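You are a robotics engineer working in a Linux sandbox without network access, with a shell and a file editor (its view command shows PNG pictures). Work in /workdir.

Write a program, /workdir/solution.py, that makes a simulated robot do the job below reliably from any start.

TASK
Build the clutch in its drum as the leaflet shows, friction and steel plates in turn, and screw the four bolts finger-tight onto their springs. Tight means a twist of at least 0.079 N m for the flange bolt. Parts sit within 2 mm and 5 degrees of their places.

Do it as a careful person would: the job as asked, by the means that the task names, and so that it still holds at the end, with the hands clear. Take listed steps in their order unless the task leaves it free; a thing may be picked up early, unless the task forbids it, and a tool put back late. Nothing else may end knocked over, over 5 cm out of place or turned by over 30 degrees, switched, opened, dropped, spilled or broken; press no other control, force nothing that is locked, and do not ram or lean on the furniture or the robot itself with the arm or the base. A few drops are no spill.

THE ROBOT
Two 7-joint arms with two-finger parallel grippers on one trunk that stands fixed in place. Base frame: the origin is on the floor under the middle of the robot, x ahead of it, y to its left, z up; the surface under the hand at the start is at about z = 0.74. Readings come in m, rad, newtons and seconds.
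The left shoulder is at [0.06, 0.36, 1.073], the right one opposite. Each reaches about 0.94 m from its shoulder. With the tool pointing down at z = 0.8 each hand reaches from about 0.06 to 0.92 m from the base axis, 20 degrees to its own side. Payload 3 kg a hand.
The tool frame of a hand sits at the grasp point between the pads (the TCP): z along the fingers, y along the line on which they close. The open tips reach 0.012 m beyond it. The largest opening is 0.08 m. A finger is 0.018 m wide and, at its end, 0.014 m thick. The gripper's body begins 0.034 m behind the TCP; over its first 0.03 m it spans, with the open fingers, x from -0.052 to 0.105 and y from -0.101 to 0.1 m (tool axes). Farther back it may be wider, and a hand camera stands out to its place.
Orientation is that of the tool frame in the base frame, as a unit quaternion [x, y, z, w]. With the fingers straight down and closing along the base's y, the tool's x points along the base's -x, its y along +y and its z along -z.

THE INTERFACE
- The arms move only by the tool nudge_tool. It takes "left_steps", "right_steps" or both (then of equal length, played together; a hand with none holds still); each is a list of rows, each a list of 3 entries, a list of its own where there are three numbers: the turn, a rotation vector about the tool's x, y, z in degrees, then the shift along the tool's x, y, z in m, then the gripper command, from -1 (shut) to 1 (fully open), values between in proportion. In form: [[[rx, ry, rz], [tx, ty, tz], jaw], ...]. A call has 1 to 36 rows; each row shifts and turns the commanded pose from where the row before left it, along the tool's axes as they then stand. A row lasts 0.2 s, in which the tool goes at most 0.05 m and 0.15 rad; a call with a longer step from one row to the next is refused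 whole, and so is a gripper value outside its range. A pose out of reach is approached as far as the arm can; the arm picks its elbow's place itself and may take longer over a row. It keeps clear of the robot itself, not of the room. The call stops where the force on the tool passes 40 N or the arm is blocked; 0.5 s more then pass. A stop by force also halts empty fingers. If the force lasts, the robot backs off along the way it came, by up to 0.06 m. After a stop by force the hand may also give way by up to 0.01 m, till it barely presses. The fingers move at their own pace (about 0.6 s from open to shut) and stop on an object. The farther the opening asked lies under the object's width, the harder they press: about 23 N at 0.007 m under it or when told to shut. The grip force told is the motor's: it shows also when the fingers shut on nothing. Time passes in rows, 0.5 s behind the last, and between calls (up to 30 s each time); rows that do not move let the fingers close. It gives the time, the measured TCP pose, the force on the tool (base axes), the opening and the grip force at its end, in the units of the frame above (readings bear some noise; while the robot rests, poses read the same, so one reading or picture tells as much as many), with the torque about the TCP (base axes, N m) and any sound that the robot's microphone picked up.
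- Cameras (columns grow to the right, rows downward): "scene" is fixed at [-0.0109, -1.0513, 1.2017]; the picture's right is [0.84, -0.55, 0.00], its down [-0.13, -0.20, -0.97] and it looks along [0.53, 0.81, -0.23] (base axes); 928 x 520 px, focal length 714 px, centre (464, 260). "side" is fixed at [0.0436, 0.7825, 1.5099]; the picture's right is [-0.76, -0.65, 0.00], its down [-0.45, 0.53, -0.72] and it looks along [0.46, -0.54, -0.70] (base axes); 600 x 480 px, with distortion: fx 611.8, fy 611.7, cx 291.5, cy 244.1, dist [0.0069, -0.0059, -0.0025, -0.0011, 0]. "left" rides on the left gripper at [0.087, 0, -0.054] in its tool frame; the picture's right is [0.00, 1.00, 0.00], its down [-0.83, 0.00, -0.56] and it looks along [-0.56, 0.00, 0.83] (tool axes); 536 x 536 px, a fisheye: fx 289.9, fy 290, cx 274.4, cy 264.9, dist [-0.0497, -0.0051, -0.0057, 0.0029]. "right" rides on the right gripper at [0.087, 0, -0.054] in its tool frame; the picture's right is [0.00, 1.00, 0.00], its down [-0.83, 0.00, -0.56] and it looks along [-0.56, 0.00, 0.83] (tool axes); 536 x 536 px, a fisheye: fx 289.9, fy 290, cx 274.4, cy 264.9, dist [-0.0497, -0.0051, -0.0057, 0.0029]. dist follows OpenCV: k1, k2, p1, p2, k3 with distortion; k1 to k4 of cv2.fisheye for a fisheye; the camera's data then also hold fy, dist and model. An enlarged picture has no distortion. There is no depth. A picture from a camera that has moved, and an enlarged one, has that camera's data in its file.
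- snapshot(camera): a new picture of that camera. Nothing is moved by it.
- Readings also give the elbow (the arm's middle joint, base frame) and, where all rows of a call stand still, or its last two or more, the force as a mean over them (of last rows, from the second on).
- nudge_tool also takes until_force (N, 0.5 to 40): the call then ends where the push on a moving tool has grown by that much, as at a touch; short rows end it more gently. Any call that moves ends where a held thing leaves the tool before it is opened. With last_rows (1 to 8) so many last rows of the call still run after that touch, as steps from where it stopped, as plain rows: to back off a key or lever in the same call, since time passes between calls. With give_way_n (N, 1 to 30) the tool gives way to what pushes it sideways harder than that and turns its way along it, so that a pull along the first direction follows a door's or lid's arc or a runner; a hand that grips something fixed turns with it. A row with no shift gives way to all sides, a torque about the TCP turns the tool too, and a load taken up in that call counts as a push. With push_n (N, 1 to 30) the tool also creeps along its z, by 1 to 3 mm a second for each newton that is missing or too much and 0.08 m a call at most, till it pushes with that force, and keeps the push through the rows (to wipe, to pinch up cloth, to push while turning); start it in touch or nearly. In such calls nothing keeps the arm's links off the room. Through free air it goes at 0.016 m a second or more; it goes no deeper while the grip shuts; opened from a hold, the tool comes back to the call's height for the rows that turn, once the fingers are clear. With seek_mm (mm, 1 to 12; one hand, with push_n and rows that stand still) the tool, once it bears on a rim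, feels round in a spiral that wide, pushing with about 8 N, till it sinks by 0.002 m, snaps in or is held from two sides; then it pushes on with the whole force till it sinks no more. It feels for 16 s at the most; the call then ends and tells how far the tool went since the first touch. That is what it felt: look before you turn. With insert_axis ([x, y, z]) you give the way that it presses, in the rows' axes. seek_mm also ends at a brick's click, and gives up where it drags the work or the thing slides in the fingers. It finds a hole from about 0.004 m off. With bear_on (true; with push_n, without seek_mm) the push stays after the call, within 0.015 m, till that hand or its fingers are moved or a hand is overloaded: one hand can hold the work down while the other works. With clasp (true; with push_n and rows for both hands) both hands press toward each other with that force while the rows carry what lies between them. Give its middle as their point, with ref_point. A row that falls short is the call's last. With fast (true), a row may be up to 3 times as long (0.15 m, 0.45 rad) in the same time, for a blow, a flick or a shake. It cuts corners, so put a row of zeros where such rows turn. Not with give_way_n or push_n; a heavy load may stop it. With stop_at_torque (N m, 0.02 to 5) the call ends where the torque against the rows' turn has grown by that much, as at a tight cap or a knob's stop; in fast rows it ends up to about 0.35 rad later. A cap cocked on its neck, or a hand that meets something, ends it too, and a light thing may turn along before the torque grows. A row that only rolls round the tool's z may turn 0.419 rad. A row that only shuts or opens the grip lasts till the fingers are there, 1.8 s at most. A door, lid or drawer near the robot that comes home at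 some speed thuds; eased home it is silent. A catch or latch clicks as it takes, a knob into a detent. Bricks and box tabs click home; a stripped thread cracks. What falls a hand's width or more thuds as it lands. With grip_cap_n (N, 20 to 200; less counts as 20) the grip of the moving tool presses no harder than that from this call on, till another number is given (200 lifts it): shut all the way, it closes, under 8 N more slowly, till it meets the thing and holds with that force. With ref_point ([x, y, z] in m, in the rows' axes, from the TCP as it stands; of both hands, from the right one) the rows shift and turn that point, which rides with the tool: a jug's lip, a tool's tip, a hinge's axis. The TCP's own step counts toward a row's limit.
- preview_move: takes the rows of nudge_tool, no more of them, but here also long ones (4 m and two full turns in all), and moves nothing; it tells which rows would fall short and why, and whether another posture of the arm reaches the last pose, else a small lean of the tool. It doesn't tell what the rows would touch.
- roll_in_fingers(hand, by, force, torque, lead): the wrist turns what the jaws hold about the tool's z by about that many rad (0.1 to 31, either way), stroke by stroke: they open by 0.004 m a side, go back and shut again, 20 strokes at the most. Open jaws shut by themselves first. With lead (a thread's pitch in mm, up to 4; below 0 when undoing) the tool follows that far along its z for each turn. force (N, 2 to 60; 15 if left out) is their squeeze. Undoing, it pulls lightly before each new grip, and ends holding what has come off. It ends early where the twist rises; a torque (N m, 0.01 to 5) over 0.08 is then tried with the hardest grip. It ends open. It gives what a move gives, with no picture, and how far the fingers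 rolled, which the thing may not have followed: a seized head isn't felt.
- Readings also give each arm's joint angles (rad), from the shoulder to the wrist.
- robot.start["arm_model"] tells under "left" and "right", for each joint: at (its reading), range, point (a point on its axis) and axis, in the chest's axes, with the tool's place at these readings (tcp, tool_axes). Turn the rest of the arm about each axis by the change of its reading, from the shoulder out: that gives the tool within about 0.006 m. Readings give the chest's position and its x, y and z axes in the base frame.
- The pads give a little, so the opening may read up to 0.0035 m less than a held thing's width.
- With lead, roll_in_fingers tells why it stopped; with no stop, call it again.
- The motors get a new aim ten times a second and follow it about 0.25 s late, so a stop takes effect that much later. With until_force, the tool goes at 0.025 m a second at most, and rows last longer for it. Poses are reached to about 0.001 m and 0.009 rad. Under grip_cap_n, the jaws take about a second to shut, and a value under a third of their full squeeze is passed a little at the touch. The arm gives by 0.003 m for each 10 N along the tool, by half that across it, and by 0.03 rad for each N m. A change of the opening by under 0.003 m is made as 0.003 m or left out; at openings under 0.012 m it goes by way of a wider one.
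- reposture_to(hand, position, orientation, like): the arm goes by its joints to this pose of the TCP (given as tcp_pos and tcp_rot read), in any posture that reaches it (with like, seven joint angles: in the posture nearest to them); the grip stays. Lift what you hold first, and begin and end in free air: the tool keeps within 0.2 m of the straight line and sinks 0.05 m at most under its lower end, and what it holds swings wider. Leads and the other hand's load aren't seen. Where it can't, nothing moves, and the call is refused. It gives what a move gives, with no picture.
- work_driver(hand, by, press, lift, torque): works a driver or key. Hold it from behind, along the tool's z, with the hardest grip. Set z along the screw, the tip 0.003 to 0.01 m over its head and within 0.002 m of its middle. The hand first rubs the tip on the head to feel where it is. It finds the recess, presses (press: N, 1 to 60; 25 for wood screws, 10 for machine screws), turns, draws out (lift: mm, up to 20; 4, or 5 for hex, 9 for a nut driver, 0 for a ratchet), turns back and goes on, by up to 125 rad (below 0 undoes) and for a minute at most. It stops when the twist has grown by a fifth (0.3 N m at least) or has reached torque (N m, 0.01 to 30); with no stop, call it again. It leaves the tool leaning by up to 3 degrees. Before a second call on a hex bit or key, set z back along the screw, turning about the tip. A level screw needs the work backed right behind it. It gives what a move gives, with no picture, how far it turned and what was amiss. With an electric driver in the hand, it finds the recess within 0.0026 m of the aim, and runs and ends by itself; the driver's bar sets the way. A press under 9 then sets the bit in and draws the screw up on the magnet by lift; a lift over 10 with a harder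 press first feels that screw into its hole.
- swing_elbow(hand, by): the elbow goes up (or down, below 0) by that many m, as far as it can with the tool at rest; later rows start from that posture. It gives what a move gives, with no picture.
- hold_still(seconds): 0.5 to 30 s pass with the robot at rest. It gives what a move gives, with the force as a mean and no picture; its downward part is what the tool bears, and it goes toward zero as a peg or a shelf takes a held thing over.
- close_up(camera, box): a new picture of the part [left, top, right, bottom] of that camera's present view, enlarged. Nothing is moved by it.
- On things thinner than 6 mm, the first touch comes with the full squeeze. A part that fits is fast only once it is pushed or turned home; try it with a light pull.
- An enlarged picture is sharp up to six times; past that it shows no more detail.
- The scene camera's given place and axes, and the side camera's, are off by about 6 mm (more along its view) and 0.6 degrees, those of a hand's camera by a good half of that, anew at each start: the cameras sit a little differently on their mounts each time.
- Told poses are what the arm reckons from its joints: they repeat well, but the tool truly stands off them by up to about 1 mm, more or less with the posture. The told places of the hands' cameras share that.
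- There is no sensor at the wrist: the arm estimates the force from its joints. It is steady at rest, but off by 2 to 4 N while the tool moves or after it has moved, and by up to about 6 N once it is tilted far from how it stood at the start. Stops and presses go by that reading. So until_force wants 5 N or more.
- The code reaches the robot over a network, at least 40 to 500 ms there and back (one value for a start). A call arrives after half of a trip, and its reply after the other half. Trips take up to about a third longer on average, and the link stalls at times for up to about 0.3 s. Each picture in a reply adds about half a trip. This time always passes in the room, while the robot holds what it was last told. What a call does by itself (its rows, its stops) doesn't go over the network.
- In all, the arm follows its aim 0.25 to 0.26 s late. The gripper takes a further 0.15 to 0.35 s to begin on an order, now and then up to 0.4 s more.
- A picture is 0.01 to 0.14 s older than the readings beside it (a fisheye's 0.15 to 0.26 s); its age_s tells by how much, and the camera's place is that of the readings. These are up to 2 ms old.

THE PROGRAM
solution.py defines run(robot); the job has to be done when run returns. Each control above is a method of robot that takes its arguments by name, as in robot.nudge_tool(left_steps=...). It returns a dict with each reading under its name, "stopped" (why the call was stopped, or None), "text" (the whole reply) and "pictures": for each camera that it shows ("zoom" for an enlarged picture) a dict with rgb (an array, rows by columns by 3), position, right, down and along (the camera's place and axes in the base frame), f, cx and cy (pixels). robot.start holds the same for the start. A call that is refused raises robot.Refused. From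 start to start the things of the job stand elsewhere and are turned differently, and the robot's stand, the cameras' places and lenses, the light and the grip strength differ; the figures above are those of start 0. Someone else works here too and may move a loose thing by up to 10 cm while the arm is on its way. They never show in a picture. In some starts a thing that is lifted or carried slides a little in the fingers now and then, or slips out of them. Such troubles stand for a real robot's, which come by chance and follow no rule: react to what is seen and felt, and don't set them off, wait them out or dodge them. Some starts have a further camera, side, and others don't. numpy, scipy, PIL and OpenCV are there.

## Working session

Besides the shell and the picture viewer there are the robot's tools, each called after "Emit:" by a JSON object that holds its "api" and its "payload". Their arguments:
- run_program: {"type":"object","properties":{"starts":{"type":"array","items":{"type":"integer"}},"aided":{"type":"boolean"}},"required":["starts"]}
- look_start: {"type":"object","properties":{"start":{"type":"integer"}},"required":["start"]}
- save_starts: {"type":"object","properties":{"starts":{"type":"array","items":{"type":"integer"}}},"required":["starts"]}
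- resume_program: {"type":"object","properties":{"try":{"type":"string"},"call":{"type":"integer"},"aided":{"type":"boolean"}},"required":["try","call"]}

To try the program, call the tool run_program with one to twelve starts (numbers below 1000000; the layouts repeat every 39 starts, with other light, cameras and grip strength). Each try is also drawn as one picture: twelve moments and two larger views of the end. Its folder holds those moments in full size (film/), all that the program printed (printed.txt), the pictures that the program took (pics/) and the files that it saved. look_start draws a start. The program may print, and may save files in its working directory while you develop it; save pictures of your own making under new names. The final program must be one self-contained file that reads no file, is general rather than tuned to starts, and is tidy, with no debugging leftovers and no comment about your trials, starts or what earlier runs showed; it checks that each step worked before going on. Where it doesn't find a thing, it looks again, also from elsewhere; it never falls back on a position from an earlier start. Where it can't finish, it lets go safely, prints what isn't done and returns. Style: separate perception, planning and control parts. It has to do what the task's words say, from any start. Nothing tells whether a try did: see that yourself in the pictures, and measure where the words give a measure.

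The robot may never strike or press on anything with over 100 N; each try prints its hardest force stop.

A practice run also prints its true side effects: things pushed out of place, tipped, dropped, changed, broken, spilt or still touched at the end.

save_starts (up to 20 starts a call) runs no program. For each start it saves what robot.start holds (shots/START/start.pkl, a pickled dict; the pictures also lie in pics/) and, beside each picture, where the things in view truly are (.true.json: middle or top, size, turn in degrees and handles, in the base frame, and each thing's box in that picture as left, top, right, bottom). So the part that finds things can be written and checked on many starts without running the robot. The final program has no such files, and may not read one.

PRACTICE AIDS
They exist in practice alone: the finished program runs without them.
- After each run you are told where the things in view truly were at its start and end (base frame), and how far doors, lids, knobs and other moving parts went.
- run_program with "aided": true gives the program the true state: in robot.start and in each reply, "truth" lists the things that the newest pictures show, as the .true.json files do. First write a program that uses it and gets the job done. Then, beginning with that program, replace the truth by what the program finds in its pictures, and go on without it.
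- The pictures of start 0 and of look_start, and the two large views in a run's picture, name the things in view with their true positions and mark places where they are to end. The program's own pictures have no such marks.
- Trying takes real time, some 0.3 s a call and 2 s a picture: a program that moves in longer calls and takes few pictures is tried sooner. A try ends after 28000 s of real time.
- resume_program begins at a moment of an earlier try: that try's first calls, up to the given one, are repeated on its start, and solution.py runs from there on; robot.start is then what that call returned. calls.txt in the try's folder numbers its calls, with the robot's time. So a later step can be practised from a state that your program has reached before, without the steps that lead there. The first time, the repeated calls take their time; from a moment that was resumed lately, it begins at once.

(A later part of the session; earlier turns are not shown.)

```bash
cd /workdir && cat src/a_geometry.py src/b_shapes.py
```

```text
"""Builds a multi-plate clutch in its drum and screws down its four spring bolts.

Parts of this file: geometry, shapes, perception, planning, control and the job itself.
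Lengths are in mm and angles in degrees, except in calls to the robot. A pose is a 4 x 4 matrix.
"""
import copy
import itertools

import cv2
import numpy as np
from scipy.spatial.transform import Rotation

# ======================================================================================
# Geometry
# ======================================================================================

X, Y, Z = np.eye(3)
inverse = np.linalg.inv
length = np.linalg.norm


def unit(vectors):
    return vectors / (length(vectors, axis=-1, keepdims=True) + 1e-12)


def shift(vector):
    pose = np.eye(4)
    pose[:3, 3] = vector
    return pose


def turn(rotation_vector):
    pose = np.eye(4)
    pose[:3, :3] = cv2.Rodrigues(np.radians(np.asarray(rotation_vector, float)))[0]
    return pose


def rotation_of(pose):
    return Rotation.from_matrix(pose[:3, :3]).as_rotvec(degrees=True)


def place(pose):
    return pose[:3, 3]


def axis(pose):
    return pose[:3, 2]


def carry(pose, points):
    return np.asarray(points, float) @ pose[:3, :3].T + pose[:3, 3]


def bearing(vector):
    return np.degrees(np.arctan2(vector[1], vector[0]))


def heading(pose):
    """The turn about z that is left of a pose when its lean is taken out."""
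    return np.degrees(np.arctan2(pose[1, 0] - pose[0, 1], pose[0, 0] + pose[1, 1]))


def angle_between(a, b):
    return np.degrees(np.arctan2(length(np.cross(a, b)), np.dot(a, b)))


def lean(pose):
    return angle_between(axis(pose), Z)


def swing(a, b):
    """The shortest turn that takes direction a to direction b."""
    return turn(unit(np.cross(a, b)) * angle_between(a, b))


def wrap(angle, period=360.0):
    return (angle + period / 2) % period - period / 2


def polar(radius, angle, height=0.0):
    radius, angle, height = np.broadcast_arrays(radius, np.radians(angle), height)
    return np.stack([radius * np.cos(angle), radius * np.sin(angle), height], axis=-1)


def spread(reach, step):
    return np.arange(-(reach // step), reach // step + 1) * step


def grid(step, *reaches):
    return np.stack(np.meshgrid(*[spread(reach, step) for reach in reaches]), axis=-1).reshape(-1, len(reaches))


DOWN = turn(180 * Y)


# ======================================================================================
# Shapes: what the parts and the hand look like.
# Edges are rows of a point and its tangent; tubes are (x, y, inner r, outer r, foot, top).
# ======================================================================================

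def line(a, b, count):
    a, b = np.asarray(a, float), np.asarray(b, float)
    along = ((np.arange(count) + 0.5) / count * 0.9 + 0.05)[:, None]
    return np.c_[a + (b - a) * along, np.tile(unit(b - a), (count, 1))]


def polyline(corners, count):
    return np.vstack([line(a, b, count) for a, b in zip(corners, corners[1:])])


def arc(radius, height, count, first=0.0, last=360.0, centre=(0, 0, 0)):
    angles = first + (last - first) * (np.arange(count) + 0.5) / count
    return np.c_[polar(radius, angles, height) + centre, polar(1.0, angles + 90)]


def around(count, *edges, first=0.0):
    pairs = np.vstack(edges).reshape(-1, 3)
    return np.vstack([carry(turn((first + 360 * k / count) * Z), pairs) for k in range(count)]).reshape(-1, 6)


def mirrored(*edges):
    edges = np.vstack(edges)
    return np.vstack([edges, edges * [1, -1, 1, 1, -1, 1]])


def flanks(barrel, eye):
    """The two lines in which an upright cylinder shows against its background."""
    x, y, radius, foot, top = barrel
    to_eye = eye[:2] - (x, y)
    half = np.degrees(np.arccos(min(1.0, radius / (length(to_eye) + 1e-9))))
    rims = polar(radius, bearing(to_eye) + np.array([-half, half])) + (x, y, 0)
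    return np.vstack([line(rim + foot * Z, rim + top * Z, int(np.clip(top - foot, 2, 10))) for rim in rims])


def hidden_by_tubes(tubes, points, eye, skin=0.3):
    sight = eye - points
    rise = np.where(abs(sight[:, 2]) < 1e-6, 1e-6, sight[:, 2])
    hidden = np.zeros(len(points), bool)
    for x, y, inner, outer, foot, top in tubes:
        enter, leave = np.sort(np.clip([(foot + skin - points[:, 2]) / rise, (top - skin - points[:, 2]) / rise], 0, 1), 0)
        start, way = points[:, :2] - (x, y), sight[:, :2]
        nearest = np.clip(-(start * way).sum(1) / ((way * way).sum(1) + 1e-9), enter, leave)
        near, first, last = (length(start + way * t[:, None], axis=1) for t in (nearest, enter, leave))
        hidden |= (leave > enter) & (near < outer - skin) & (np.maximum(first, last) > inner + skin)
    return hidden


def hidden_by_boxes(boxes, points, eye):
    sight = eye - points + 1e-9
    hidden = np.zeros(len(points), bool)
    for low, high in boxes:
        a, b = (low - points) / sight, (high - points) / sight
        hidden |= np.minimum(a, b).max(1).clip(0, None) < np.maximum(a, b).min(1).clip(None, 1)
    return hidden


class Shape:
    """A rigid part, with z as its axis and z = 0 at its foot. It looks alike every `period` degrees."""

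    def __init__(self, name, period, edges, tubes, barrels=()):
        self.name, self.period, self.tubes, self.barrels = name, period, tubes, barrels
        self.fixed_edges = np.vstack(edges)
        self.radius = max(np.hypot(x, y) + outer for x, y, _, outer, _, _ in tubes)
        self.height = max(top for *_, top in tubes)

    def edges(self, eye):
        """The edges that can be seen from the eye, which is given in the part's own frame."""
        edges = np.vstack([self.fixed_edges] + [flanks(barrel, eye) for barrel in self.barrels])
        return edges[~hidden_by_tubes(self.tubes, edges[:, :3], eye)]


class Coil(Shape):
    """A spring. It is known by the outline of its blue patch, as its turns give too many like edges."""

    def __init__(self, name, radius, wire, height):
        rims = [arc(radius, level, 40) for level in (1.4 * wire, height - 1.4 * wire)]
        super().__init__(name, 0, rims, [(0, 0, radius - wire, radius + wire, 0, height)],
                         [(0, 0, radius + 0.85 * wire, 2 * wire, height - 2 * wire)])
        self.wire = wire

    def edges(self, eye):
        points, tangents = self.fixed_edges[:, :3], self.fixed_edges[:, 3:]
        sight, outward = eye - points, unit(points * (1, 1, 0))
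        endward = np.sign(points[:, 2:] - self.height / 2) * Z
        across = unit(np.cross(tangents, sight))
        across *= np.sign((across * (outward + endward)).sum(1, keepdims=True))
        on_outline = ((sight * outward).sum(1) > 0) != ((sight * endward).sum(1) > 0)
        return np.vstack([np.c_[points + self.wire * across, tangents][on_outline], flanks(self.barrels[0], eye)])


POSTS = polar(27.0, 45 + 90 * np.arange(4))
BASE_HALF, BASE_TOP, DRUM_FLOOR, DRUM_TOP = 84.0, 8.0, 34.0, 65.3

DRUM = Shape("drum", 90, [
    around(8, mirrored(
        polyline([polar(63.07, 22.5, DRUM_TOP), (62.3, 8.76, DRUM_TOP), (57.84, 8.76, DRUM_TOP),
                  polar(58.47, 22.5, DRUM_TOP)], 4),
        line((62.6, 6.76, DRUM_FLOOR), (62.6, 6.76, 61.5), 6),
        line((56.02, 6.76, DRUM_FLOOR), (56.02, 6.76, 61.5), 6),
        line((56.02, 6.76, 61.5), polar(56.4, 22.5, 61.5), 3))),
    around(4, line((7.0, -7.0, 46.4), (7.0, 7.0, 46.4), 4), line((5.05, -5.05, 49.4), (5.05, 5.05, 49.4), 4),
           line((BASE_HALF, -BASE_HALF, BASE_TOP), (BASE_HALF, BASE_HALF, BASE_TOP), 20))],
    [(0, 0, 57, 61, 8, 64), (0, 0, 0, 70, 8, 24), (0, 0, 0, 61, 8, 33), (0, 0, 0, 7, 8, 47)])

HUB = Shape("hub", 90, [
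    arc(53.8, 4.4, 60), arc(34.83, 26.3, 48), arc(13.06, 24.0, 20), arc(4.25, 24.0, 12),
    around(12, arc(39.9, 26.3, 2, -6, 6)),
    around(12, line((42.7, -5, 23), (42.7, 5, 23), 2), line((42.7, -5, 4.4), (42.7, 5, 4.4), 2),
           line((40.74, -2.6, 26.3), (40.74, 2.6, 26.3), 1),
           mirrored(line((42.7, 5, 4.4), (42.7, 5, 23), 3), line((42.7, 5, 23), (40.74, 2.6, 26.3), 1)), first=15),
    around(4, arc(3.69, 47.1, 12, centre=POSTS[0]), arc(2.87, 46.3, 12, centre=POSTS[0]))],
    [(0, 0, 0, 53.8, 0, 4.4), (0, 0, 34.83, 39.9, 0, 26.3), (0, 0, 4, 13.76, 0, 24)]
    + [(x, y, 4, 5.2, 0, 47.1) for x, y, _ in POSTS],
    [(0, 0, 13.76, 4, 24)] + [(x, y, 5.2, 20, 47) for x, y, _ in POSTS])

FRICTION = Shape("friction plate", 45, [
    around(24, arc(44.54, 3, 2, -5.5, 5.5), arc(54.2, 3, 2, -5.5, 5.5),
           mirrored(line(polar(44.54, 6.63, 3), polar(54.2, 6.63, 3), 2))),
    around(8, line((61.7, -6.06, 2.8), (61.7, 6.06, 2.8), 7), mirrored(line((55, 6.06, 2.8), (61.7, 6.06, 2.8), 5)))],
    [(0, 0, 44.3, 54.3, 0, 3)])

STEEL = Shape("steel plate", 30, [
    arc(54, 2, 84),
    around(12, arc(43.63, 2, 4, 9, 21), line((40.75, -4.66, 2), (40.75, 4.66, 2), 4),
           mirrored(line((40.75, 4.66, 2), (43.35, 4.66, 2), 2)))],
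    [(0, 0, 43.6, 54, 0, 2)])

COVER = Shape("pressure plate", 90, [
    arc(54, 9.5, 60), arc(54, 0, 60), around(4, arc(5.54, 9.5, 16, centre=POSTS[0])),
    arc(10.65, 22.4, 24), arc(4.49, 22.4, 16)],
    [(0, 0, 0, 54, 0, 9.5), (0, 0, 0, 11.43, 0, 22.4)], [(0, 0, 11.43, 9.5, 22.4)])

PIN = Shape("lifter pin", 0, [arc(8.98, 9.1, 40), arc(8.98, 7, 20), arc(3, 25.9, 20), arc(3.35, 0, 10)],
            [(0, 0, 0, 3.97, 0, 24), (0, 0, 0, 9, 7, 9.1), (0, 0, 0, 3, 0, 26)],
            [(0, 0, 3.97, 9.1, 24), (0, 0, 3.97, 1, 7)])

BOLT = Shape("bolt", 60, [
    arc(9.48, 19.85, 36), arc(9.4, 18.1, 36), arc(2.9, 0.8, 10),
    around(6, line((6, -3.46, 27.85), (6, 3.46, 27.85), 5), line((6, 3.46, 20), (6, 3.46, 27.8), 3))],
    [(0, 0, 0, 2.95, 0, 20), (0, 0, 0, 9.5, 18.1, 19.85), (0, 0, 0, 6.2, 18.1, 27.85)], [(0, 0, 2.95, 1, 18)])

SPRING = Coil("spring", 7.22, 1.0, 26.0)

RAIL_INNER, RAIL_OUTER, RAIL_END = 24.0, 32.0, 56.0
RAILS = Shape("rails", 180, [around(2, mirrored(
    line((0, RAIL_INNER, 0), (RAIL_END, RAIL_INNER, 0), 14), line((0, RAIL_OUTER, 0), (RAIL_END, RAIL_OUTER, 0), 14),
    line((RAIL_END, RAIL_INNER, 0), (RAIL_END, RAIL_OUTER, 0), 3)))], [(0, 0, 0, 64, -8, 0)])

FINGER_LINES = np.array([
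    [8.78, -14.22, 9.23, 8.86, -14.24, -5.36], [8.83, -9.32, 10.0, 8.9, -9.3, -5.1],
    [8.81, -14.9, -4.63, 10.29, -24.35, -21.08], [10.37, -25.09, -21.32, 10.37, -25.12, -29.98],
    [9.15, -7.9, -5.82, -7.31, -7.91, -5.76], [9.01, -7.42, -5.12, 10.22, -16.73, -21.16],
    [10.39, -11.46, -23.15, 10.33, -11.4, -30.48], [7.52, -11.95, 10.98, 6.71, -3.02, 11.28],
    [-9.05, -6.48, -5.22, -8.85, -1.49, -5.19], [8.97, -6.01, -5.44, 8.92, -1.01, -5.39],
    [10.83, -14.08, -22.78, 9.58, -11.59, -22.49]])
TIP = 12.2
CAMERA_MOUNT = shift((86.7, 0, -53.8)) @ turn(-34.215 * Y) @ turn(90 * Z)


def finger_edges(gap):
    return mirrored(*[line(ends[:3] - gap / 2 * Y, ends[3:] - gap / 2 * Y, 8) for ends in FINGER_LINES])


def hand_boxes(gap):
    """The fingers and the palm as boxes (low corner, high corner) in the tool frame."""
    half = gap / 2
    finger = [((-9, half, -5), (9, half + 14.3, TIP)), ((-10, half + 2, -13), (10, half + 20, -5)),
              ((-10.6, half + 6, -34), (10.6, half + 25.2, -13))]
    boxes = [np.sort(np.array(box) * (1, side, 1), axis=0) for box in finger for side in (1, -1)]
    return boxes + [np.array([(-32, -101, -100), (32, 101, -34)], float)]
```

```bash
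cd /workdir && cat src/c_vision.py
```

```text
# ======================================================================================
# Perception: fitting shapes to the edges in enlarged pictures of the hand cameras
# ======================================================================================

DIRECTIONS = 12


def disc(radius):
    size = 2 * max(1, round(radius)) + 1
    return cv2.getStructuringElement(cv2.MORPH_ELLIPSE, (size, size))


class Thing:
    """A shape at a pose; support is the share of its edges that the pictures bore out."""

    def __init__(self, shape, pose, support=0.0):
        self.shape, self.pose, self.support = shape, pose, support

    @property
    def middle(self):
        return carry(self.pose, self.shape.height / 2 * Z)


class View:
    """An enlarged picture together with the pose and opening of the hand that took it."""

    def __init__(self, picture, tool, mount, gap, table_colour):
        self.rgb = picture["rgb"]
        self.image = cv2.GaussianBlur(self.rgb.astype(np.float32), (0, 0), 0.8)
        self.focal, self.centre = picture["f"], np.array([picture["cx"], picture["cy"]]) - 0.5
        self.size = np.array(self.image.shape[1::-1])
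        self.tool, self.camera, self.gap = tool, tool @ mount, gap
        self.table_colour, self.distances, self.blue_view = table_colour, None, None

    def chroma(self):
        """How much redder and how much bluer than the table each pixel is, as log ratios to green."""
        logs = np.log((cv2.GaussianBlur(self.image, (0, 0), 0.8) + 6) / (self.table_colour + 6))
        return logs[..., 0] - logs[..., 1], logs[..., 2] - logs[..., 1]

    def showing(self, shape, point):
        """The view in which that shape is fitted: for a spring, the filled patches of its blue."""
        if shape is not SPRING:
            return self
        if self.blue_view is None:
            patches = cv2.morphologyEx(np.uint8(self.chroma()[1] > 0.11), cv2.MORPH_OPEN, disc(1))
            patches = cv2.morphologyEx(patches, cv2.MORPH_CLOSE, disc(2 * self.scale(point)))
            cv2.drawContours(patches, cv2.findContours(patches, cv2.RETR_EXTERNAL, cv2.CHAIN_APPROX_SIMPLE)[0], -1, 1, -1)
            self.blue_view = copy.copy(self)
            self.blue_view.image = cv2.GaussianBlur(np.float32(np.dstack([100 * patches] * 3)), (0, 0), 1.5)
            self.blue_view.distances, self.blue_view.blue_view = None, self.blue_view
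        return self.blue_view

    def project(self, points):
        seen = (points - place(self.camera)) @ self.camera[:3, :3]
        return seen[..., :2] / np.maximum(seen[..., 2:], 1.0) * self.focal + self.centre

    def scale(self, point):
        """Pixels to the mm at that point."""
        return self.focal / max(20.0, (point - place(self.camera)) @ axis(self.camera))

    def within(self, pixels, border=3):
        return ((pixels > border) & (pixels < self.size - 1 - border)).all(-1)

    def normals(self, points, tangents):
        along = unit(self.project(points + 0.1 * tangents) - self.project(points))
        return np.c_[-along[:, 1], along[:, 0]]

    def clear(self, points, others=()):
        """Which points neither the hand nor one of the other things hides."""
        to_tool = inverse(self.tool)
        hidden = hidden_by_boxes(hand_boxes(self.gap), carry(to_tool, points), place(to_tool @ self.camera))
        for other in others:
            back = inverse(other.pose)
            hidden |= hidden_by_tubes(other.shape.tubes, carry(back, points), place(back @ self.camera))
        return ~hidden

    def edges_of(self, shape, pose, others=()):
        edges = shape.edges(place(inverse(pose) @ self.camera))
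        points, tangents = carry(pose, edges[:, :3]), edges[:, 3:] @ pose[:3, :3].T
        clear = self.clear(points, others)
        return points[clear], tangents[clear]

    def edge_distances(self):
        """For each edge direction, every pixel's distance to the nearest edge of about that direction."""
        if self.distances is None:
            smooth = cv2.GaussianBlur(np.sqrt(self.image + 4), (0, 0), 1.0)
            fine = np.stack([cv2.Sobel(smooth, cv2.CV_32F, *order) * 100 for order in ((1, 0), (0, 1))])
            broad = np.stack([cv2.GaussianBlur(slope, (0, 0), 3.0) for slope in fine])
            strongest = (fine * fine).sum(0).argmax(2)[None, ..., None]
            fine, broad = (np.take_along_axis(slopes, strongest, 3)[..., 0] for slopes in (fine, broad))
            grain, (dx, dy) = max(4.0, np.percentile(length(fine - broad, axis=0), 35)), fine
            found = cv2.Canny(dx.astype(np.int16), dy.astype(np.int16), 2.5 * grain, 4 * grain, L2gradient=True) > 0
            found &= length(fine, axis=0) - length(broad, axis=0) > 1.6 * grain
            direction = np.degrees(np.arctan2(dy, dx))
            self.distances = np.stack([
                cv2.distanceTransform(np.uint8(~(found & (abs(wrap(direction - 180 * k / DIRECTIONS, 180)) < 18))),
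                                      cv2.DIST_L2, 3).clip(0, 255).round().astype(np.uint8) for k in range(DIRECTIONS)])
        return self.distances

    def likeness(self, points, tangents, offsets, tolerance):
        """For each offset, the sum over the shifted edge points of how near to a like edge they lie (0 to 1)."""
        normals = self.normals(points, tangents)
        bins = np.round(np.arctan2(normals[:, 1], normals[:, 0]) / np.pi * DIRECTIONS).astype(int) % DIRECTIONS
        start = ((points - place(self.camera)) @ self.camera[:3, :3]).astype(np.float32)
        moves = (offsets @ self.camera[:3, :3]).astype(np.float32)
        zoom = np.float32(self.focal) / np.maximum(moves[:, None, 2] + start[:, 2], 1)
        columns, rows = (((moves[:, None, k] + start[:, k]) * zoom + np.float32(self.centre[k] + 0.5)).astype(np.int32)
                         for k in (0, 1))
        inside = (columns > 0) & (columns < self.size[0]) & (rows > 0) & (rows < self.size[1])
        distance = self.edge_distances().ravel()[((bins * self.size[1] + rows) * self.size[0] + columns) * inside]
        worth = np.clip(1 - np.arange(256, dtype=np.float32) / tolerance, 0, 1)
        return (worth[distance] * inside).sum(1)

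    def edge_offsets(self, points, tangents, reach):
        """Along each edge point's normal: the offset to the picture's edge, the normal, and whether there is one."""
        pixels, normals = self.project(points), self.normals(points, tangents)
        steps = np.arange(-np.ceil(reach) - 1, np.ceil(reach) + 1.01, 0.5)
        profile = 0
        for aside in (-1.5, 0, 1.5):
            at = (pixels + aside * normals[:, ::-1] * (1, -1))[:, None] + normals[:, None] * steps[:, None]
            profile += cv2.remap(self.image, at.astype(np.float32), None, cv2.INTER_CUBIC,
                                 borderMode=cv2.BORDER_REPLICATE) / 3
        slope = length(profile[:, 2:] - profile[:, :-2], axis=2)
        before, here, after, steps = slope[:, :-2], slope[:, 1:-1], slope[:, 2:], steps[2:-2]
        merit = ((here >= after) & (here > before)) * here / (here + 12) * np.exp(-(steps / reach) ** 2)
        best = np.arange(len(points)), merit.argmax(1)
        bend = np.minimum(before[best] - 2 * here[best] + after[best], -1e-6)
        offsets = steps[best[1]] + 0.25 * (before[best] - after[best]) / bend
        found = (merit[best] > 0) & (here[best] > 2.0) & self.within(pixels)
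        return np.where(found, offsets, 0.0), normals, found


def pull_of_edges(view, points, tangents, frame, reach):
    """Normal equations for the small move (shift, turn) of `frame` that brings the points onto the edges."""
    if len(points) == 0:
        return np.zeros((6, 6)), np.zeros(6)
    offsets, normals, found = view.edge_offsets(points, tangents, reach)
    pixels = view.project(points)
    ways = [np.tile(way, (len(points), 1)) for way in frame[:3, :3].T]
    ways += [np.radians(np.cross(way, points - place(frame))) for way in ways]
    slopes = np.stack([((view.project(points + 0.01 * way) - pixels) * normals).sum(1) / 0.01 for way in ways], 1)
    weights = found / (1 + (offsets / (0.3 * reach)) ** 2) ** 2 / (0.5 * reach) ** 2
    return slopes.T @ (slopes * weights[:, None]), slopes.T @ (weights * offsets)


def settle_pose(start, slack, pulls, reaches):
    """Gauss-Newton steps from a pose that is trusted to within slack (three shifts, three turns)."""
    pose, trust = start, np.diag(1 / np.square(np.asarray(slack, float)))
    for reach in reaches:
        strayed = inverse(start) @ pose
        matrix, vector = trust.copy(), -trust @ np.r_[place(strayed), rotation_of(strayed)]
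        for more_matrix, more_vector in pulls(pose, reach):
            matrix, vector = matrix + more_matrix, vector + more_vector
        step = np.linalg.solve(matrix, vector)
        pose = pose @ shift(step[:3]) @ turn(step[3:])
    return pose


def support_of(shape, pose, views, others=()):
    borne, total = 0.0, 0
    for view in views:
        points, tangents = view.edges_of(shape, pose, others)
        shown = view.within(view.project(points))
        tolerance = max(3.0, 0.6 * view.scale(place(pose)))
        borne += view.likeness(points[shown], tangents[shown], np.zeros((1, 3)), tolerance)[0]
        total += max(shown.sum(), len(points) / 2, 12)
    return borne / total


def refine(shape, pose, views, slack, others=(), reach=1.5):
    """The thing whose edges best fit the views, from a pose that is good to about `reach`."""
    def pulls(at, share):
        return [pull_of_edges(view, *view.edges_of(shape, at, others), at, max(2.0, share * reach * view.scale(place(at))))
                for view in views]

    pose = settle_pose(pose, slack, pulls, (1.2, 1, 0.8, 0.6, 0.5, 0.35, 0.25, 0.2, 0.2))
    return Thing(shape, pose, support_of(shape, pose, views, others))


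def locate(shape, guesses, offsets, step, views, slack, others=(), tries=4):
    """The best fit among the guessed poses, each shifted by all the offsets, which lie `step` apart."""
    views, merits = [view.showing(shape, place(guesses[0])) for view in views], []
    for guess in guesses:
        borne, total = 0.0, 12
        for view in views:
            points, tangents = view.edges_of(shape, guess, others)
            some = np.random.default_rng(0).permutation(len(points))[:120]
            tolerance = max(3.0, 1.5 * step * view.scale(place(guess)))
            borne, total = borne + view.likeness(points[some], tangents[some], offsets, tolerance), total + len(some)
        merits.append(borne / total)
    merits, fits = np.array(merits), []
    for _ in range(tries):
        which, where = np.unravel_index(merits.argmax(), merits.shape)
        merits[which, length(offsets - offsets[where], axis=1) < 2.1 * step] = -1
        fits.append(refine(shape, shift(offsets[where]) @ guesses[which], views, slack, others, step))
    return max(fits, key=lambda fit: fit.support)


def find_mount(views):
    """Where the camera sits on the hand, from views of the fingers that were made with the nominal mount."""
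    def fingers(view, error):
        edges, frame = finger_edges(view.gap), view.tool @ error
        return carry(frame, edges[:, :3]), edges[:, 3:] @ frame[:3, :3].T

    def merit(error, offsets, tolerance):
        return sum(view.likeness(*fingers(view, error), offsets @ view.tool[:3, :3].T, tolerance) for view in views)

    def pulls(error, reach):
        return [pull_of_edges(view, *fingers(view, error), view.tool @ error, reach) for view in views]

    offsets = grid(1.0, 9, 9, 9) * (1, 1, 2) @ CAMERA_MOUNT[:3, :3].T
    merits, fits = merit(np.eye(4), offsets, 10.0), []
    for _ in range(4):
        best = offsets[merits.argmax()]
        merits[length(offsets - best, axis=1) < 2.5] = -1
        fits.append(settle_pose(shift(best), (5, 5, 5, 0.5, 0.5, 0.5), pulls, (10, 8, 6, 5, 4, 3, 3, 2, 2, 2)))
    error = max(fits, key=lambda fit: merit(fit, np.zeros((1, 3)), 3.0)[0])
    shown = sum(view.within(view.project(fingers(view, error)[0])).sum() for view in views)
    return inverse(error) @ CAMERA_MOUNT, merit(error, np.zeros((1, 3)), 3.0)[0] / max(shown, 1)


def overhead(tiles, low, high, level, scale=2.2):
    """Joins views from one place into a view straight down on the rectangle from corner low to corner high."""
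    eye = place(tiles[0].camera)
    camera = shift(eye) @ DOWN @ turn(-90 * Z)
    size = tuple(int(side) for side in scale * np.subtract(high, low)[::-1])
    focal, centre = scale * (eye[2] - level), scale * (high - eye[:2])[::-1]
    rays = inverse([[focal, 0, centre[0] - 0.5], [0, focal, centre[1] - 0.5], [0, 0, 1]])
    total = 0
    for tile in tiles:
        lens = np.array([[tile.focal, 0, tile.centre[0]], [0, tile.focal, tile.centre[1]], [0, 0, 1]])
        weight = np.outer(np.hanning(tile.size[1]), np.hanning(tile.size[0])).astype(np.float32)[..., None] ** 2
        total += cv2.warpPerspective(np.dstack([tile.rgb * weight, weight]),
                                     lens @ tile.camera[:3, :3].T @ camera[:3, :3] @ rays, size,
                                     flags=cv2.INTER_LINEAR | cv2.WARP_INVERSE_MAP)
    picture = {"rgb": total[..., :3] / (total[..., 3:] + 1e-20), "f": focal, "cx": centre[0], "cy": centre[1]}
    return View(picture, tiles[0].tool, inverse(tiles[0].tool) @ camera, tiles[0].gap, tiles[0].table_colour)


def commonest_colour(view):
    pixels = view.image[::4, ::4].reshape(-1, 3)
    pixels = pixels[pixels.min(1) > 20]
    ratios = np.log(pixels[:, ::2] / pixels[:, 1:2])
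    counts, *bounds = np.histogram2d(*ratios.T, bins=100, range=[(-1, 1)] * 2)
    peak = np.unravel_index(cv2.GaussianBlur(counts, (0, 0), 2).argmax(), counts.shape)
    return np.median(pixels[length(ratios - [b[i] + 0.01 for b, i in zip(bounds, peak)], axis=1) < 0.06], axis=0)
```

```bash
cd /workdir && cat src/e_planning.py src/f_control.py dev/debug.py dev/tools.py dev/e5.py
```

```text
# ======================================================================================
# Planning: where the hands can go, and how they take and view things
# ======================================================================================

class Reach:
    """What one arm can reach, and its ways between poses."""

    STRETCH, WRIST_BACK, WRIST_ASIDE, ROLL = 719.4, 206.8, 88.0, 160.0

    def __init__(self, start, side):
        self.shoulder = 1000 * np.add(start["chest position"], start["arm_model"][side]["point"][0])
        self.outward = 1 if side == "left" else -1

    def middle_yaw(self, point):
        """The yaw of the hand at which the last joint stands in the middle of its range."""
        return bearing(point - self.shoulder) - 45 * self.outward

    def yaw(self, tool):
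        middle = self.middle_yaw(place(tool))
        return middle + wrap(heading(tool @ DOWN) - middle)

    def glide(self, start, goal, pace=1.0):
        """Poses for the rows of a straight move that starts and ends softly."""
        ends = [np.r_[place(tool), rotation_of(swing(-Z, axis(tool))), self.yaw(tool)] for tool in (start, goal)]
        change = ends[1] - ends[0]
        count = int(max(length(change[:3]) / 30, (length(change[3:6]) + abs(change[6])) / 5.2) / pace) + 1
        shares = (1 - np.cos(np.pi * np.arange(1, count + 1) / count)) / 2
        return [shift(at[:3]) @ turn(at[3:6]) @ turn(at[6] * Z) @ DOWN for at in ends[0] + shares[:, None] * change]


def hand_pose(point, yaw, pitch=0.0):
    return shift(point) @ turn(yaw * Z) @ DOWN @ turn(pitch * Y)


def viewing_pose(point, distance, yaw, slant=20.0, pitch=0.0):
    """The hand pose whose camera sees the point from that distance, `slant` off the line of the fingers."""
    seen_at = place(CAMERA_MOUNT) + distance * axis(turn(-slant * Y))
    return hand_pose(point, yaw, pitch) @ shift(-seen_at)


def outline(shape, pose, margin=0.0):
    """Points round a thing, to frame it in a picture."""
    rims = [polar(np.hypot(x, y) + outer + margin, np.arange(0, 360, 30), height)
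            for x, y, _, outer, foot, top in shape.tubes for height in (foot - margin / 2, top + margin / 2)]
    return carry(pose, np.vstack(rims))


# ======================================================================================
# Control: moving an arm, gripping, and taking pictures with its camera
# ======================================================================================

class Setback(Exception):
    """A step did not work out; the scene has to be looked at again."""


class Arm:
    def __init__(self, robot, side):
        self.robot, self.side = robot, side
        self.reach = Reach(robot.start, side)
        self.lens = robot.start["pictures"][side]
        self.mount, self.table_colour = CAMERA_MOUNT, None
        self.reading = robot.start
        self.opening = 80.0

    def read(self, name):
        return np.array(self.reading[f"{self.side}_{name}"])

    @property
    def pose(self):
        pose = shift(1000 * self.read("tcp_pos"))
        pose[:3, :3] = Rotation.from_quat(self.read("tcp_rot")).as_matrix()
        return pose

    @property
    def gap(self):
        return 1000 * float(self.read("finger_gap"))

    def rows(self, poses):
        steps = [inverse(a) @ b for a, b in zip([self.pose] + poses, poses)]
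        return [[rotation_of(step).tolist(), (place(step) / 1000).tolist(), self.opening / 40 - 1] for step in steps]

    def follow(self, poses, **options):
        """Goes through the poses, one to a row; gives the reason for a stop, if there was one."""
        rows = self.rows(poses)
        for first in range(0, len(rows), 36):
            self.reading = self.robot.nudge_tool(**{f"{self.side}_steps": rows[first:first + 36]}, **options)
            if self.reading["stopped"]:
                return self.reading["stopped"]
        return None

    def move(self, *goals, pace=1.0):
        poses = [pose for a, b in zip((self.pose,) + goals, goals) for pose in self.reach.glide(a, b, pace)]
        stop = self.follow(poses + 2 * poses[-1:])
        if stop:
            raise Setback(f"the {self.side} arm was stopped: {stop}")

    def trim(self, goal, tolerance=0.25):
        """Works the hand onto the goal with a dying wobble, which overcomes the friction in the joints."""
        wobble = [shift((1 - k / 9) * polar(1.8, 120 * k, (-1) ** k)) for k in range(10)]
        for _ in range(3):
            miss = inverse(goal) @ self.pose
            if length(place(miss)) < tolerance and length(rotation_of(miss)) < 2 * tolerance:
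                return
            self.follow([step @ goal for step in wobble] + [goal] * 2)

    def set_opening(self, opening):
        self.opening = float(np.clip(opening, 0, 80))
        self.follow([self.pose] * 3)

    def lens_pixels(self, points):
        seen = carry(inverse(self.pose @ self.mount), points)
        off_axis = np.arctan2(length(seen[:, :2], axis=1), seen[:, 2])
        bent = off_axis * np.polyval(np.r_[self.lens["dist"][::-1], 1], off_axis ** 2)
        return unit(seen[:, :2]) * bent[:, None] * self.lens["f"] + (self.lens["cx"], self.lens["cy"])

    def look(self, points):
        """An enlarged view that takes in the points."""
        pixels = self.lens_pixels(points).clip(8, np.array(self.lens["rgb"].shape[1::-1]) - 9)
        box = np.r_[pixels.min(0) - 4, pixels.max(0) + 4].round().astype(int).tolist()
        picture = self.robot.close_up(camera=self.side, box=box)["pictures"]["zoom"]
        tool = self.pose
        axes = np.c_[picture["right"], picture["down"], picture["along"]]
        tool[:3, :3] = Rotation.from_matrix(axes @ CAMERA_MOUNT[:3, :3].T).as_matrix()
        return View(picture, tool, self.mount, self.gap, self.table_colour)

    def calibrate(self):
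        self.mount, views = CAMERA_MOUNT, []
        for opening in (30, 80):
            self.set_opening(opening)
            for finger in np.split(finger_edges(self.gap)[:, :3], 2):
                views.append(self.look(carry(self.pose, (finger[:, None] + grid(7, 7, 7, 7)).reshape(-1, 3))))
        self.mount, support = find_mount(views)
        return support


import pickle, time as _time
np.set_printoptions(precision=2, suppress=True, linewidth=200)
_LOG = open('log.txt', 'w'); _N = [0, 0]
def log(*a): print(f'[c{_N[1]}]', *[round(float(x), 2) if isinstance(x, (float, np.floating)) else x for x in a], file=_LOG, flush=True)
def six(T): return np.r_[place(T), rotation_of(T)]
def pos(T): return np.r_[place(T), heading(T), lean(T)]
_look = Arm.look
def _look2(self, points):
    v = _look(self, points); pic = dict(self.robot.last['pictures']['zoom']); rgb = pic.pop('rgb')
    v.n = _N[0]; _N[0] += 1
    pickle.dump(dict(pic=pic, png=cv2.imencode('.png', rgb[..., ::-1])[1], tool=v.tool, mount=self.mount, gap=v.gap, side=self.side, tc=self.table_colour), open(f'v{v.n:03d}.pkl', 'wb'))
    return v
Arm.look = _look2
_FITS = []
_locate = locate
def locate(shape, guesses, offsets, step, views, *a, **k):
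    t = _time.process_time(); r = _locate(shape, guesses, offsets, step, views, *a, **k)
    log('  fit', len(_FITS), shape.name, 'v', [v.n for v in views], pos(r.pose), 'sup', r.support, f'{_time.process_time() - t:.1f}s')
    _FITS.append((shape.name, r.pose, [v.n for v in views], r.support)); pickle.dump(_FITS, open('fits.pkl', 'wb'))
    return r
class Spy:
    def __init__(s, robot):
        s.robot = robot; s.start = dict(robot.start); s.Refused = robot.Refused
        if 'left' not in s.start['pictures']:
            r = {h: s.snapshot(camera=h) for h in ('left', 'right')}
            s.start = {**s.start, **s.hold_still(seconds=0.5), 'pictures': {h: r[h]['pictures'][h] for h in r}}
    def __getattr__(s, name):
        def call(**k):
            _N[1] += 1
            r = s.last = getattr(s.robot, name)(**k)
            if r.get('stopped') or name == 'roll_in_fingers' or 'seek_mm' in k or any('sound' in x or 'heard' in x for x in r):
                log('  !', name, {a: b for a, b in k.items() if 'steps' not in a}, {a: b for a, b in r.items() if a not in ('pictures', 'text', 'truth') and not any(w in a for w in ('tcp_', 'joint', 'elbow', 'chest', '_torque', 'wrist', 'finger_gap', 'grasp_force'))})
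            return r
        return call
import sys,os,glob,pickle,json,time
ROOT='/workdir/'
for f in sorted(glob.glob(ROOT+'src/[a-y]_*.py')): exec(compile(open(f).read(),f,'exec'))
np.set_printoptions(precision=2,suppress=True,linewidth=200)
def oldview(f,mount=CAMERA_MOUNT):
    d=pickle.load(open(ROOT+f,'rb'))
    cam=shift(d['position']*1000); cam[:3,:3]=Rotation.from_matrix(np.array([d['right'],d['down'],d['along']]).T).as_matrix()
    return View(d,cam@inverse(CAMERA_MOUNT),mount,d['gap']*1000,np.array([82,100,117.]))
def loadview(run,n):
    d=glob.glob(ROOT+f'runs/{run}*')[0]; f=glob.glob(f'{d}/v{n:03d}*.pkl')[0]
    m=pickle.load(open(f,'rb')); m['pic']['rgb']=cv2.imdecode(m['png'],1)[...,::-1]
    v=View(m['pic'],m['tool'],m['mount'],m['gap'],m.get('tc',np.array([82,100,117.]))); v.meta=m; return v
def six(T): return np.r_[place(T),rotation_of(T)]
def draw(v,things=(),k=1.5,gain=1.3,others=(),pts=None,rot=True):
    im=cv2.resize(cv2.convertScaleAbs(v.image[...,::-1],alpha=gain),None,fx=k,fy=k,interpolation=cv2.INTER_CUBIC)
    sets=[v.edges_of(t.shape,t.pose,[o for o in others if o is not t])[0] for t in things]+([] if pts is None else [pts])
    for P,c in zip(sets,itertools.cycle([(0,255,0),(0,0,255),(255,255,0),(255,0,255),(0,255,255)])):
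        for u in v.project(P): cv2.circle(im,tuple(int(x) for x in np.clip((u+.5)*k*16-8,-1e6,1e6)),13,c,-1,cv2.LINE_AA,4)
    return im[::-1,::-1].copy() if rot else im
def sheet(ims,cols,out='/tmp/a.png'):
    ims=list(ims); ims+=[ims[0]*0]*(-len(ims)%cols)
    cv2.imwrite(out,np.vstack([np.hstack(ims[i:i+cols]) for i in range(0,len(ims),cols)]))
def run(robot):
    robot=Spy(robot); L,R=Arm(robot,'left'),Arm(robot,'right')
    def station(a,y):
        a.move(hand_pose((707,y,1086),0)); log(a.side,pos(a.pose@DOWN),a.read('joint angles'))
        for x in(400,625,850):
            for dy in(-125,125): a.look(grid(1,1,1,0)*(118,130,0)+(x,y+dy,740))
    def cal(a): log('cal',a.calibrate(),six(a.mount@inverse(CAMERA_MOUNT)),a.read('joint angles'))
    L.move(hand_pose((707,520,1086),0)); cal(L); station(L,520)
    R.move(hand_pose((707,-220,1086),0)); cal(R); station(R,-220)
    R.move(hand_pose((620,-560,1050),0)); cal(R)
    station(L,150); cal(L)
```

```bash
cd /workdir && cat dev/e2lib.py dev/e3.py dev/e4.py dev/show.py dev/ed.py summ.py; for s in 3 4 5 9; do cat runs/013_start$s/log.txt; done; ls runs/013_start3 | head -50
```

```text
SEAT=(20,20,2,.5,.5,20); FREE=(5,5,5,8,8,8)
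def spin(T,period,step): return [T@turn(a*Z) for a in np.arange(-period/2,period/2,step)] if period else [T]
def st(a,tag): log(tag,pos(a.pose@DOWN),'F',a.read('wrist_force'),'gap',a.gap,a.read('grasp_force'),'t',a.reading['time'])
def up(T,h): return shift(h*Z)@T
def at(T,z): return up(T,z-T[2,3])
def P(x,y,z,a=0): return shift((x,y,z))@turn(a*Z)
def nearyaw(Ts,yaw,f=lambda T:T): return min(Ts,key=lambda T:abs(wrap(heading(f(T)@DOWN)-yaw)))
def inhand(A,shape,H):
    T=A.pose; v=A.look(outline(shape,T@H,6))
    h=locate(shape,[v.tool@turn(a*Y)@H for a in(-8,-4,0,4,8)],grid(1,5,1,7)@T[:3,:3].T,1,[v],FREE)
    H1=inverse(v.tool)@h.pose; log('inhand',six(H1@inverse(H))); return H1
def pick(A,shape,T,grasps,wide,yaw,rng=4,slack=SEAT,per=8):
    g=nearyaw([T@g for g in grasps],yaw); V=viewing_pose(place(T),190,yaw,20)
    A.opening=80; A.move(at(A.pose,910),at(V,910),V)
    th=locate(shape,spin(T,per,per/6),grid(1.5,rng,rng,0),1.5,[A.look(outline(shape,T,12))],slack)
    g=nearyaw([th.pose@g for g in grasps],yaw)
    A.opening=wide; A.move(at(g,max(A.pose[2,3],g[2,3]+40)),up(g,25)); A.trim(up(g,25),.4); log(A.follow(A.reach.glide(A.pose,g,.2),until_force=7)); log('miss',six(inverse(g)@A.pose))
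    A.set_opening(0); st(A,'shut'); H=inverse(A.pose)@th.pose
    A.move(up(g,60),pace=.5)
    return inhand(A,shape,H)
def see_drum(A,drum,others):
    d=locate(DRUM,[drum.pose],grid(1,1,1,1),1,[A.look(outline(DRUM,drum.pose,10))],(3,3,3,.1,.1,.5),others,tries=1); log('drum again',six(inverse(drum.pose)@d.pose)); return d
def put(A,shape,H,drum,rel,approach,drop,others,release=True,yaw=None):
    if yaw is not None: rel=nearyaw([rel@turn(a*Z) for a in np.arange(0,360,shape.period or 2)],yaw,lambda r:drum.pose@r@inverse(H))
    G=up(drum.pose@rel,approach)@inverse(H); A.move(at(A.pose,890),at(G,890),G,pace=.7)
    H=inhand(A,shape,H); d=see_drum(A,drum,others+[Thing(shape,A.pose@H)]); goal=d.pose@rel
    G=up(goal,approach)@inverse(H); A.trim(G); st(A,'over')
    E=up(goal,drop)@inverse(H); log(A.follow(A.reach.glide(A.pose,E,.1),until_force=7)); st(A,'down'); log('miss',six(inverse(E)@A.pose))
    if release: A.set_opening(A.gap+9); A.move(up(A.pose,40),pace=.5)
    return goal
def check(A,shape,goal,drum,others):
    A.opening=80; A.move(viewing_pose(place(drum.pose)+40*Z,200,0,10)); v=A.look(outline(DRUM,drum.pose,0))
    d=locate(DRUM,[drum.pose],grid(1,1,1,1),1,[v],(3,3,3,.1,.1,.5),[Thing(shape,goal)]+others,tries=1)
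    h=locate(shape,[goal],grid(1,1,1,10),1,[v],(3,3,5,3,3,3),[d]+others); log('PLACED',shape.name,pos(inverse(d.pose)@h.pose))
    return h
def lay(A,H,goal):
    G=goal@inverse(H); A.move(at(A.pose,870),at(G,870),up(G,10),pace=.7); log(A.follow(A.reach.glide(A.pose,up(G,-1),.1),until_force=6)); log('miss',six(inverse(G)@A.pose))
    A.set_opening(A.gap+12); A.move(up(A.pose,100),pace=.6); A.move(hand_pose((400,-450,1000),0))
fg=[turn(45*k*Z)@shift((0,52.5,TIP-2.5))@DOWN for k in range(8)]
sg=lambda d=2.5:[turn(30*k*Z)@shift((0,47.4,TIP-d))@DOWN for k in range(12)]
rg=lambda z,n=72,a0=0:[turn((a0+360/n*k)*Z)@shift((TIP+z)*Z)@DOWN for k in range(n)]
def setup(robot):
    robot=Spy(robot); L,R=Arm(robot,'left'),Arm(robot,'right')
    for a,m in((L,[ 1.55,-0.92,2.99,0.1,0.24,-0.28]),(R,[-2.68,-0.19,1.33,-0.05,0.3,0.13])):
        a.mount=shift(m[:3])@turn(m[3:])@CAMERA_MOUNT; a.table_colour=np.array([82,100,117.])
    return robot,L,R,Thing(DRUM,P(747.3,150.3,740.6,-.6)),Thing(HUB,P(747.3,150.3,773.7,-.6))
def setup(robot):
    robot=Spy(robot); L,R=Arm(robot,'left'),Arm(robot,'right')
    for a,m in((L,[ 1.55,-0.92,2.99,0.1,0.24,-0.28]),(R,[-2.68,-0.19,1.33,-0.05,0.3,0.13])):
        a.mount=shift(m[:3])@turn(m[3:])@CAMERA_MOUNT; a.table_colour=np.array([82,100,117.])
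    return robot,L,R,Thing(DRUM,P(747.3,150.3,740.6,-.6)),Thing(HUB,P(747.3,150.3,773.7,-.6))
def run(robot):
    robot,L,R,drum,hub=setup(robot); log(list(robot.start),list(robot.start['pictures']))
    T=P(388,-45,740,-60)
    for k in range(4):
        try:
            H=pick(L,STEEL,T,sg(0),30,60,per=30,rng=15); L.move(shift((0,60,0))@L.pose,L.pose); H=inhand(L,STEEL,H)
            if k==3: break
            T=P(380,-40,740,-60); G=T@inverse(H); L.move(up(G,4)); L.set_opening(26)
        except Setback as e: log('LOST',e)
    check(L,STEEL,put(L,STEEL,H,drum,shift(50*Z),37,18.5,[hub],yaw=0),drum,[hub])
    H=pick(L,FRICTION,P(717,543,756.6,-55),[g@turn(180*Z) for g in fg],32,-90)
    check(L,FRICTION,put(L,FRICTION,H,drum,shift(52*Z),35,16.5,[hub],yaw=0),drum,[hub])
    H=pick(L,PIN,P(503,-114,740),rg(16),24,0,per=8)
    pin=check(L,PIN,put(L,PIN,H,drum,shift((33.1+24-7)*Z),14,0,[hub],yaw=0),drum,[hub])
    Hs=np.array([[816.42,-254.97,760.2],[847.56,-233.99,757.92],[868.57,-265.44,754.2],[837.25,-286.43,757.48]])
    ex=unit(Hs[0]+Hs[1]-Hs[2]-Hs[3]); ez=unit(np.cross(Hs[1]-Hs[3],Hs[0]-Hs[2])); ex=unit(ex-ez*(ex@ez)); T=shift(Hs.mean(0)-9.5*ez); T[:3,:3]=np.c_[ex,np.cross(ez,ex),ez]
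    H=pick(R,COVER,T,rg(13.5,4),40,0,slack=FREE); T=nearyaw([P(380,-40,740,a) for a in range(0,360,90)],90,lambda T:T@inverse(H)); lay(R,H,T)
    H=pick(L,COVER,T,rg(13.5,4),40,0)
    cover=check(L,COVER,put(L,COVER,H,drum,shift(54*Z),30,0,[hub],yaw=0),drum,[hub])
    for T,k in((P(693,206,748),0),(P(425,83,740),3),(P(459,87,740),1),(P(678,32,740),2)):
        H=pick(L,SPRING,T,rg(16.5),28,-45 if k==0 else 0,per=8)
        check(L,SPRING,put(L,SPRING,H,drum,shift(POSTS[k]+63.5*Z),22,1,[hub,cover],yaw=(45,-45)[k%2]),drum,[hub,cover])
    log('END')
def pg(low,pitch,n=72,a0=0):
    p=np.radians(pitch); h=low+(TIP-7)*np.cos(p)+9*abs(np.sin(p))
    return [turn((a0+360/n*k)*Z)@shift(h*Z)@DOWN@turn(pitch*Y)@shift(-7*Z) for k in range(n)]
def run(robot):
    robot,L,R,drum,hub=setup(robot)
    T=shift((841.49,-259.76,746.66))@turn((8.75,2.48,123.21))
    H=pick(R,COVER,T,pg(10.5,-22,4),40,20,slack=FREE); T=nearyaw([P(380,-40,740,a) for a in range(0,360,90)],90,lambda T:T@inverse(H)); lay(R,H,T)
    H=pick(L,COVER,T,rg(10.5,4),40,0)
    cover=check(L,COVER,put(L,COVER,H,drum,shift(52.3*Z),31,0,[hub],yaw=0),drum,[hub])
    for T,k in((P(693,206,748),0),(P(425,83,740),3),(P(459,87,740),1),(P(678,32,740),2)):
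        H=pick(L,SPRING,T,rg(16.5),28,-45 if k==0 else 0,per=8)
        check(L,SPRING,put(L,SPRING,H,drum,shift(POSTS[k]+62*Z),24,1,[hub,cover],yaw=(45,-45)[k%2]),drum,[hub,cover])
    log('BOLTS')
    for T,k in((P(497,-69,740,-32),3),(P(477,-164,740,9),1)):
        H=pick(L,BOLT,T,rg(20.7,6,30),26,0,per=12)
        goal=put(L,BOLT,H,drum,shift(POSTS[k]+80.2*Z),11,-4,[hub,cover],yaw=-45,release=False)
        L.look(outline(BOLT,goal,15))
        for i in range(8):
            L.reading=robot.roll_in_fingers(hand='left',by=31,force=15,torque=.12,lead=1.0); st(L,'rolled')
            if i==0: log(L.reading['text'])
            v=L.look(outline(BOLT,up(goal,-8),15)); b=locate(BOLT,spin(goal,60,10),grid(1,1,1,12)-(0,0,10),1,[v],(1,1,5,1,1,30)); log('bolt',pos(inverse(goal)@b.pose))
            if 'twist' in str([x for k,x in L.reading.items() if k!='text']): break
        L.set_opening(26); L.move(up(L.pose,50))
    log('END')
# usage: show.py run cols k items...   (item: fN fit, vN view)
exec(open('/workdir/dev/tools.py').read())
run,cols,k=sys.argv[1],int(sys.argv[2]),float(sys.argv[3]); d=glob.glob(ROOT+f'runs/{run}*')[0]
F=pickle.load(open(d+'/fits.pkl','rb')) if os.path.exists(d+'/fits.pkl') else []
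S={s.name:s for s in globals().values() if isinstance(s,Shape)}; ims=[]
for it in sys.argv[4:]:
    a,_,b=it[1:].partition('-')
    for n in range(int(a),int(b or a)+1):
        new=[draw(loadview(run,n),k=k)] if it[0]=='v' else [draw(loadview(run,i),[Thing(S[F[n][0]],F[n][1])],k=k) for i in F[n][2]]
        for im in new: cv2.putText(im,it[0]+str(n),(3,14),0,.5,(0,255,255))
        ims+=new
sheet(ims,cols)
import re
def sub(f,a,b,n=1):
    f='/workdir/'+f; s=open(f).read(); assert s.count(a)>=1,(f,a); assert n==0 or s.count(a)==n,(f,a,s.count(a)); open(f,'w').write(s.replace(a,b))
def between(f,a,b,new):
    f='/workdir/'+f; s=open(f).read(); i=s.index(a); j=s.index(b,i+1) if b else len(s); open(f,'w').write(s[:i]+new+s[j:])
import json,glob,pickle
import sys
for s in map(int,sys.argv[1:]):
    T={}
    for f in glob.glob(f'shots/{s}/pics/*.true.json'):
        for t in json.load(open(f))['things']:
            T[(t['name'],tuple(t.get('centre',t.get('top',[]))))]=t
    o=[]
    for k in sorted(T):
        t=T[k]
        n=t['name'].split()[-1] if 'plate' not in t['name'] else t['name'][:3]
        if n in('bro','ste') and t['tilt']==0 and abs(t['centre'][2]-.758)<.0015: continue
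        c=t['centre']
        o.append(f"{n[:3]}({c[0]*1000:.0f},{c[1]*1000:.0f},{c[2]*1000-740:.0f}{'|T%d'%t['tilt'] if t['tilt'] else ''})")
    print(s,' '.join(o))
[c7] cal 0.8 [ 1.72  0.86  1.26 -0.17 -0.03  0.28] [-0.07  0.37 -0.21  1.54  0.08  1.24 -0.29]
[c8] left [ 707.2  520.2 1085.5    0.     0. ] [-0.07  0.37 -0.21  1.54  0.08  1.24 -0.29]
[c21] cal 0.84 [-0.23 -0.83  1.88 -0.18  0.52  0.43] [ 0.19  0.34  0.03  1.57 -0.01  1.23  0.22]
[c22] right [ 707.1 -219.9 1085.9    0.     0. ] [ 0.19  0.34  0.03  1.57 -0.01  1.23  0.22]
[c35] cal 0.88 [-0.12 -0.84  1.83 -0.18  0.5   0.41] [-0.16  0.16 -0.19  1.92  0.04  1.06 -0.37]
[c36] left [ 707.2  150.  1085.8    0.     0. ] [ 0.32  0.41 -0.01  1.47  0.    1.26  0.31]
[c48] cal 0.82 [ 1.77  0.85  1.2  -0.12 -0.1   0.34] [ 0.32  0.41 -0.01  1.47  0.    1.26  0.31]
[c7] cal 0.87 [-0.49 -3.6   1.75 -0.17  0.2   0.22] [-0.17  0.36 -0.08  1.54  0.03  1.24 -0.26]
[c8] left [ 706.7  519.8 1085.8    0.     0. ] [-0.17  0.36 -0.08  1.54  0.03  1.24 -0.26]
[c21] cal 0.86 [-1.31 -2.08  0.92  0.15  0.36  0.19] [ 0.13  0.34  0.1   1.57 -0.04  1.23  0.23]
[c22] right [ 706.6  -220.5  1086.      0.11    0.16] [ 0.13  0.34  0.1   1.57 -0.04  1.23  0.23]
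[c35] cal 0.85 [-1.27 -2.14  0.91  0.03  0.36 -0.08] [-0.22  0.15 -0.13  1.92  0.02  1.07 -0.35]
[c36] left [ 707.4  150.  1086.1    0.     0. ] [ 0.23  0.41  0.11  1.47 -0.04  1.26  0.34]
[c48] cal 0.88 [-0.54 -3.62  1.77 -0.18  0.2   0.18] [ 0.23  0.41  0.11  1.47 -0.04  1.26  0.34]
[c7] cal 0.87 [-3.04 -0.49  2.53  0.07 -0.09 -0.28] [-0.14  0.36 -0.12  1.54  0.04  1.24 -0.27]
[c8] left [ 707.1   519.6  1086.2     0.11    0.  ] [-0.14  0.36 -0.12  1.54  0.04  1.24 -0.27]
[c21] cal 0.84 [-2.86  0.28  1.32  0.06  0.16 -0.3 ] [ 0.14  0.35  0.08  1.57 -0.03  1.23  0.23]
[c22] right [ 706.7 -219.7 1086.     0.     0. ] [ 0.14  0.34  0.08  1.57 -0.03  1.23  0.23]
[c35] cal 0.83 [-2.87  0.21  1.32  0.    0.14 -0.41] [-0.21  0.16 -0.14  1.92  0.03  1.06 -0.36]
[c36] left [ 705.2   150.   1086.3    -0.34    0.11] [ 0.26  0.4   0.07  1.48 -0.03  1.26  0.33]
[c48] cal 0.87 [-3.04 -0.51  2.53  0.07 -0.09 -0.27] [ 0.26  0.4   0.07  1.48 -0.03  1.26  0.33]
[c7] cal 0.81 [-1.35  2.32  2.15  0.02  0.18 -0.14] [-0.18  0.36 -0.07  1.54  0.02  1.24 -0.26]
[c8] left [ 707.   520.  1085.8    0.     0. ] [-0.18  0.36 -0.07  1.54  0.02  1.24 -0.26]
[c21] cal 0.87 [0.02 1.07 3.26 0.15 0.2  0.42] [ 0.14  0.34  0.08  1.57 -0.03  1.23  0.23]
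[c22] right [ 707.3 -219.8 1085.8    0.     0. ] [ 0.14  0.35  0.08  1.56 -0.03  1.23  0.23]
[c35] cal 0.87 [0.04 1.07 3.25 0.14 0.22 0.35] [-0.21  0.16 -0.14  1.92  0.03  1.06 -0.36]
[c36] left [ 707.1   149.6  1086.3    -0.      0.11] [ 0.22  0.41  0.12  1.47 -0.05  1.27  0.34]
[c48] cal 0.85 [-1.38  2.3   2.17 -0.01  0.16 -0.2 ] [ 0.22  0.41  0.12  1.47 -0.05  1.27  0.34]
calls.txt
film
film.png
log.txt
pics
printed.txt
solution.py
v000.pkl
v001.pkl
v002.pkl
v003.pkl
v004.pkl
v005.pkl
v006.pkl
v007.pkl
v008.pkl
v009.pkl
v010.pkl
v011.pkl
v012.pkl
v013.pkl
v014.pkl
v015.pkl
v016.pkl
v017.pkl
v018.pkl
v019.pkl
v020.pkl
v021.pkl
v022.pkl
v023.pkl
v024.pkl
v025.pkl
v026.pkl
v027.pkl
v028.pkl
v029.pkl
v030.pkl
v031.pkl
v032.pkl
v033.pkl
```

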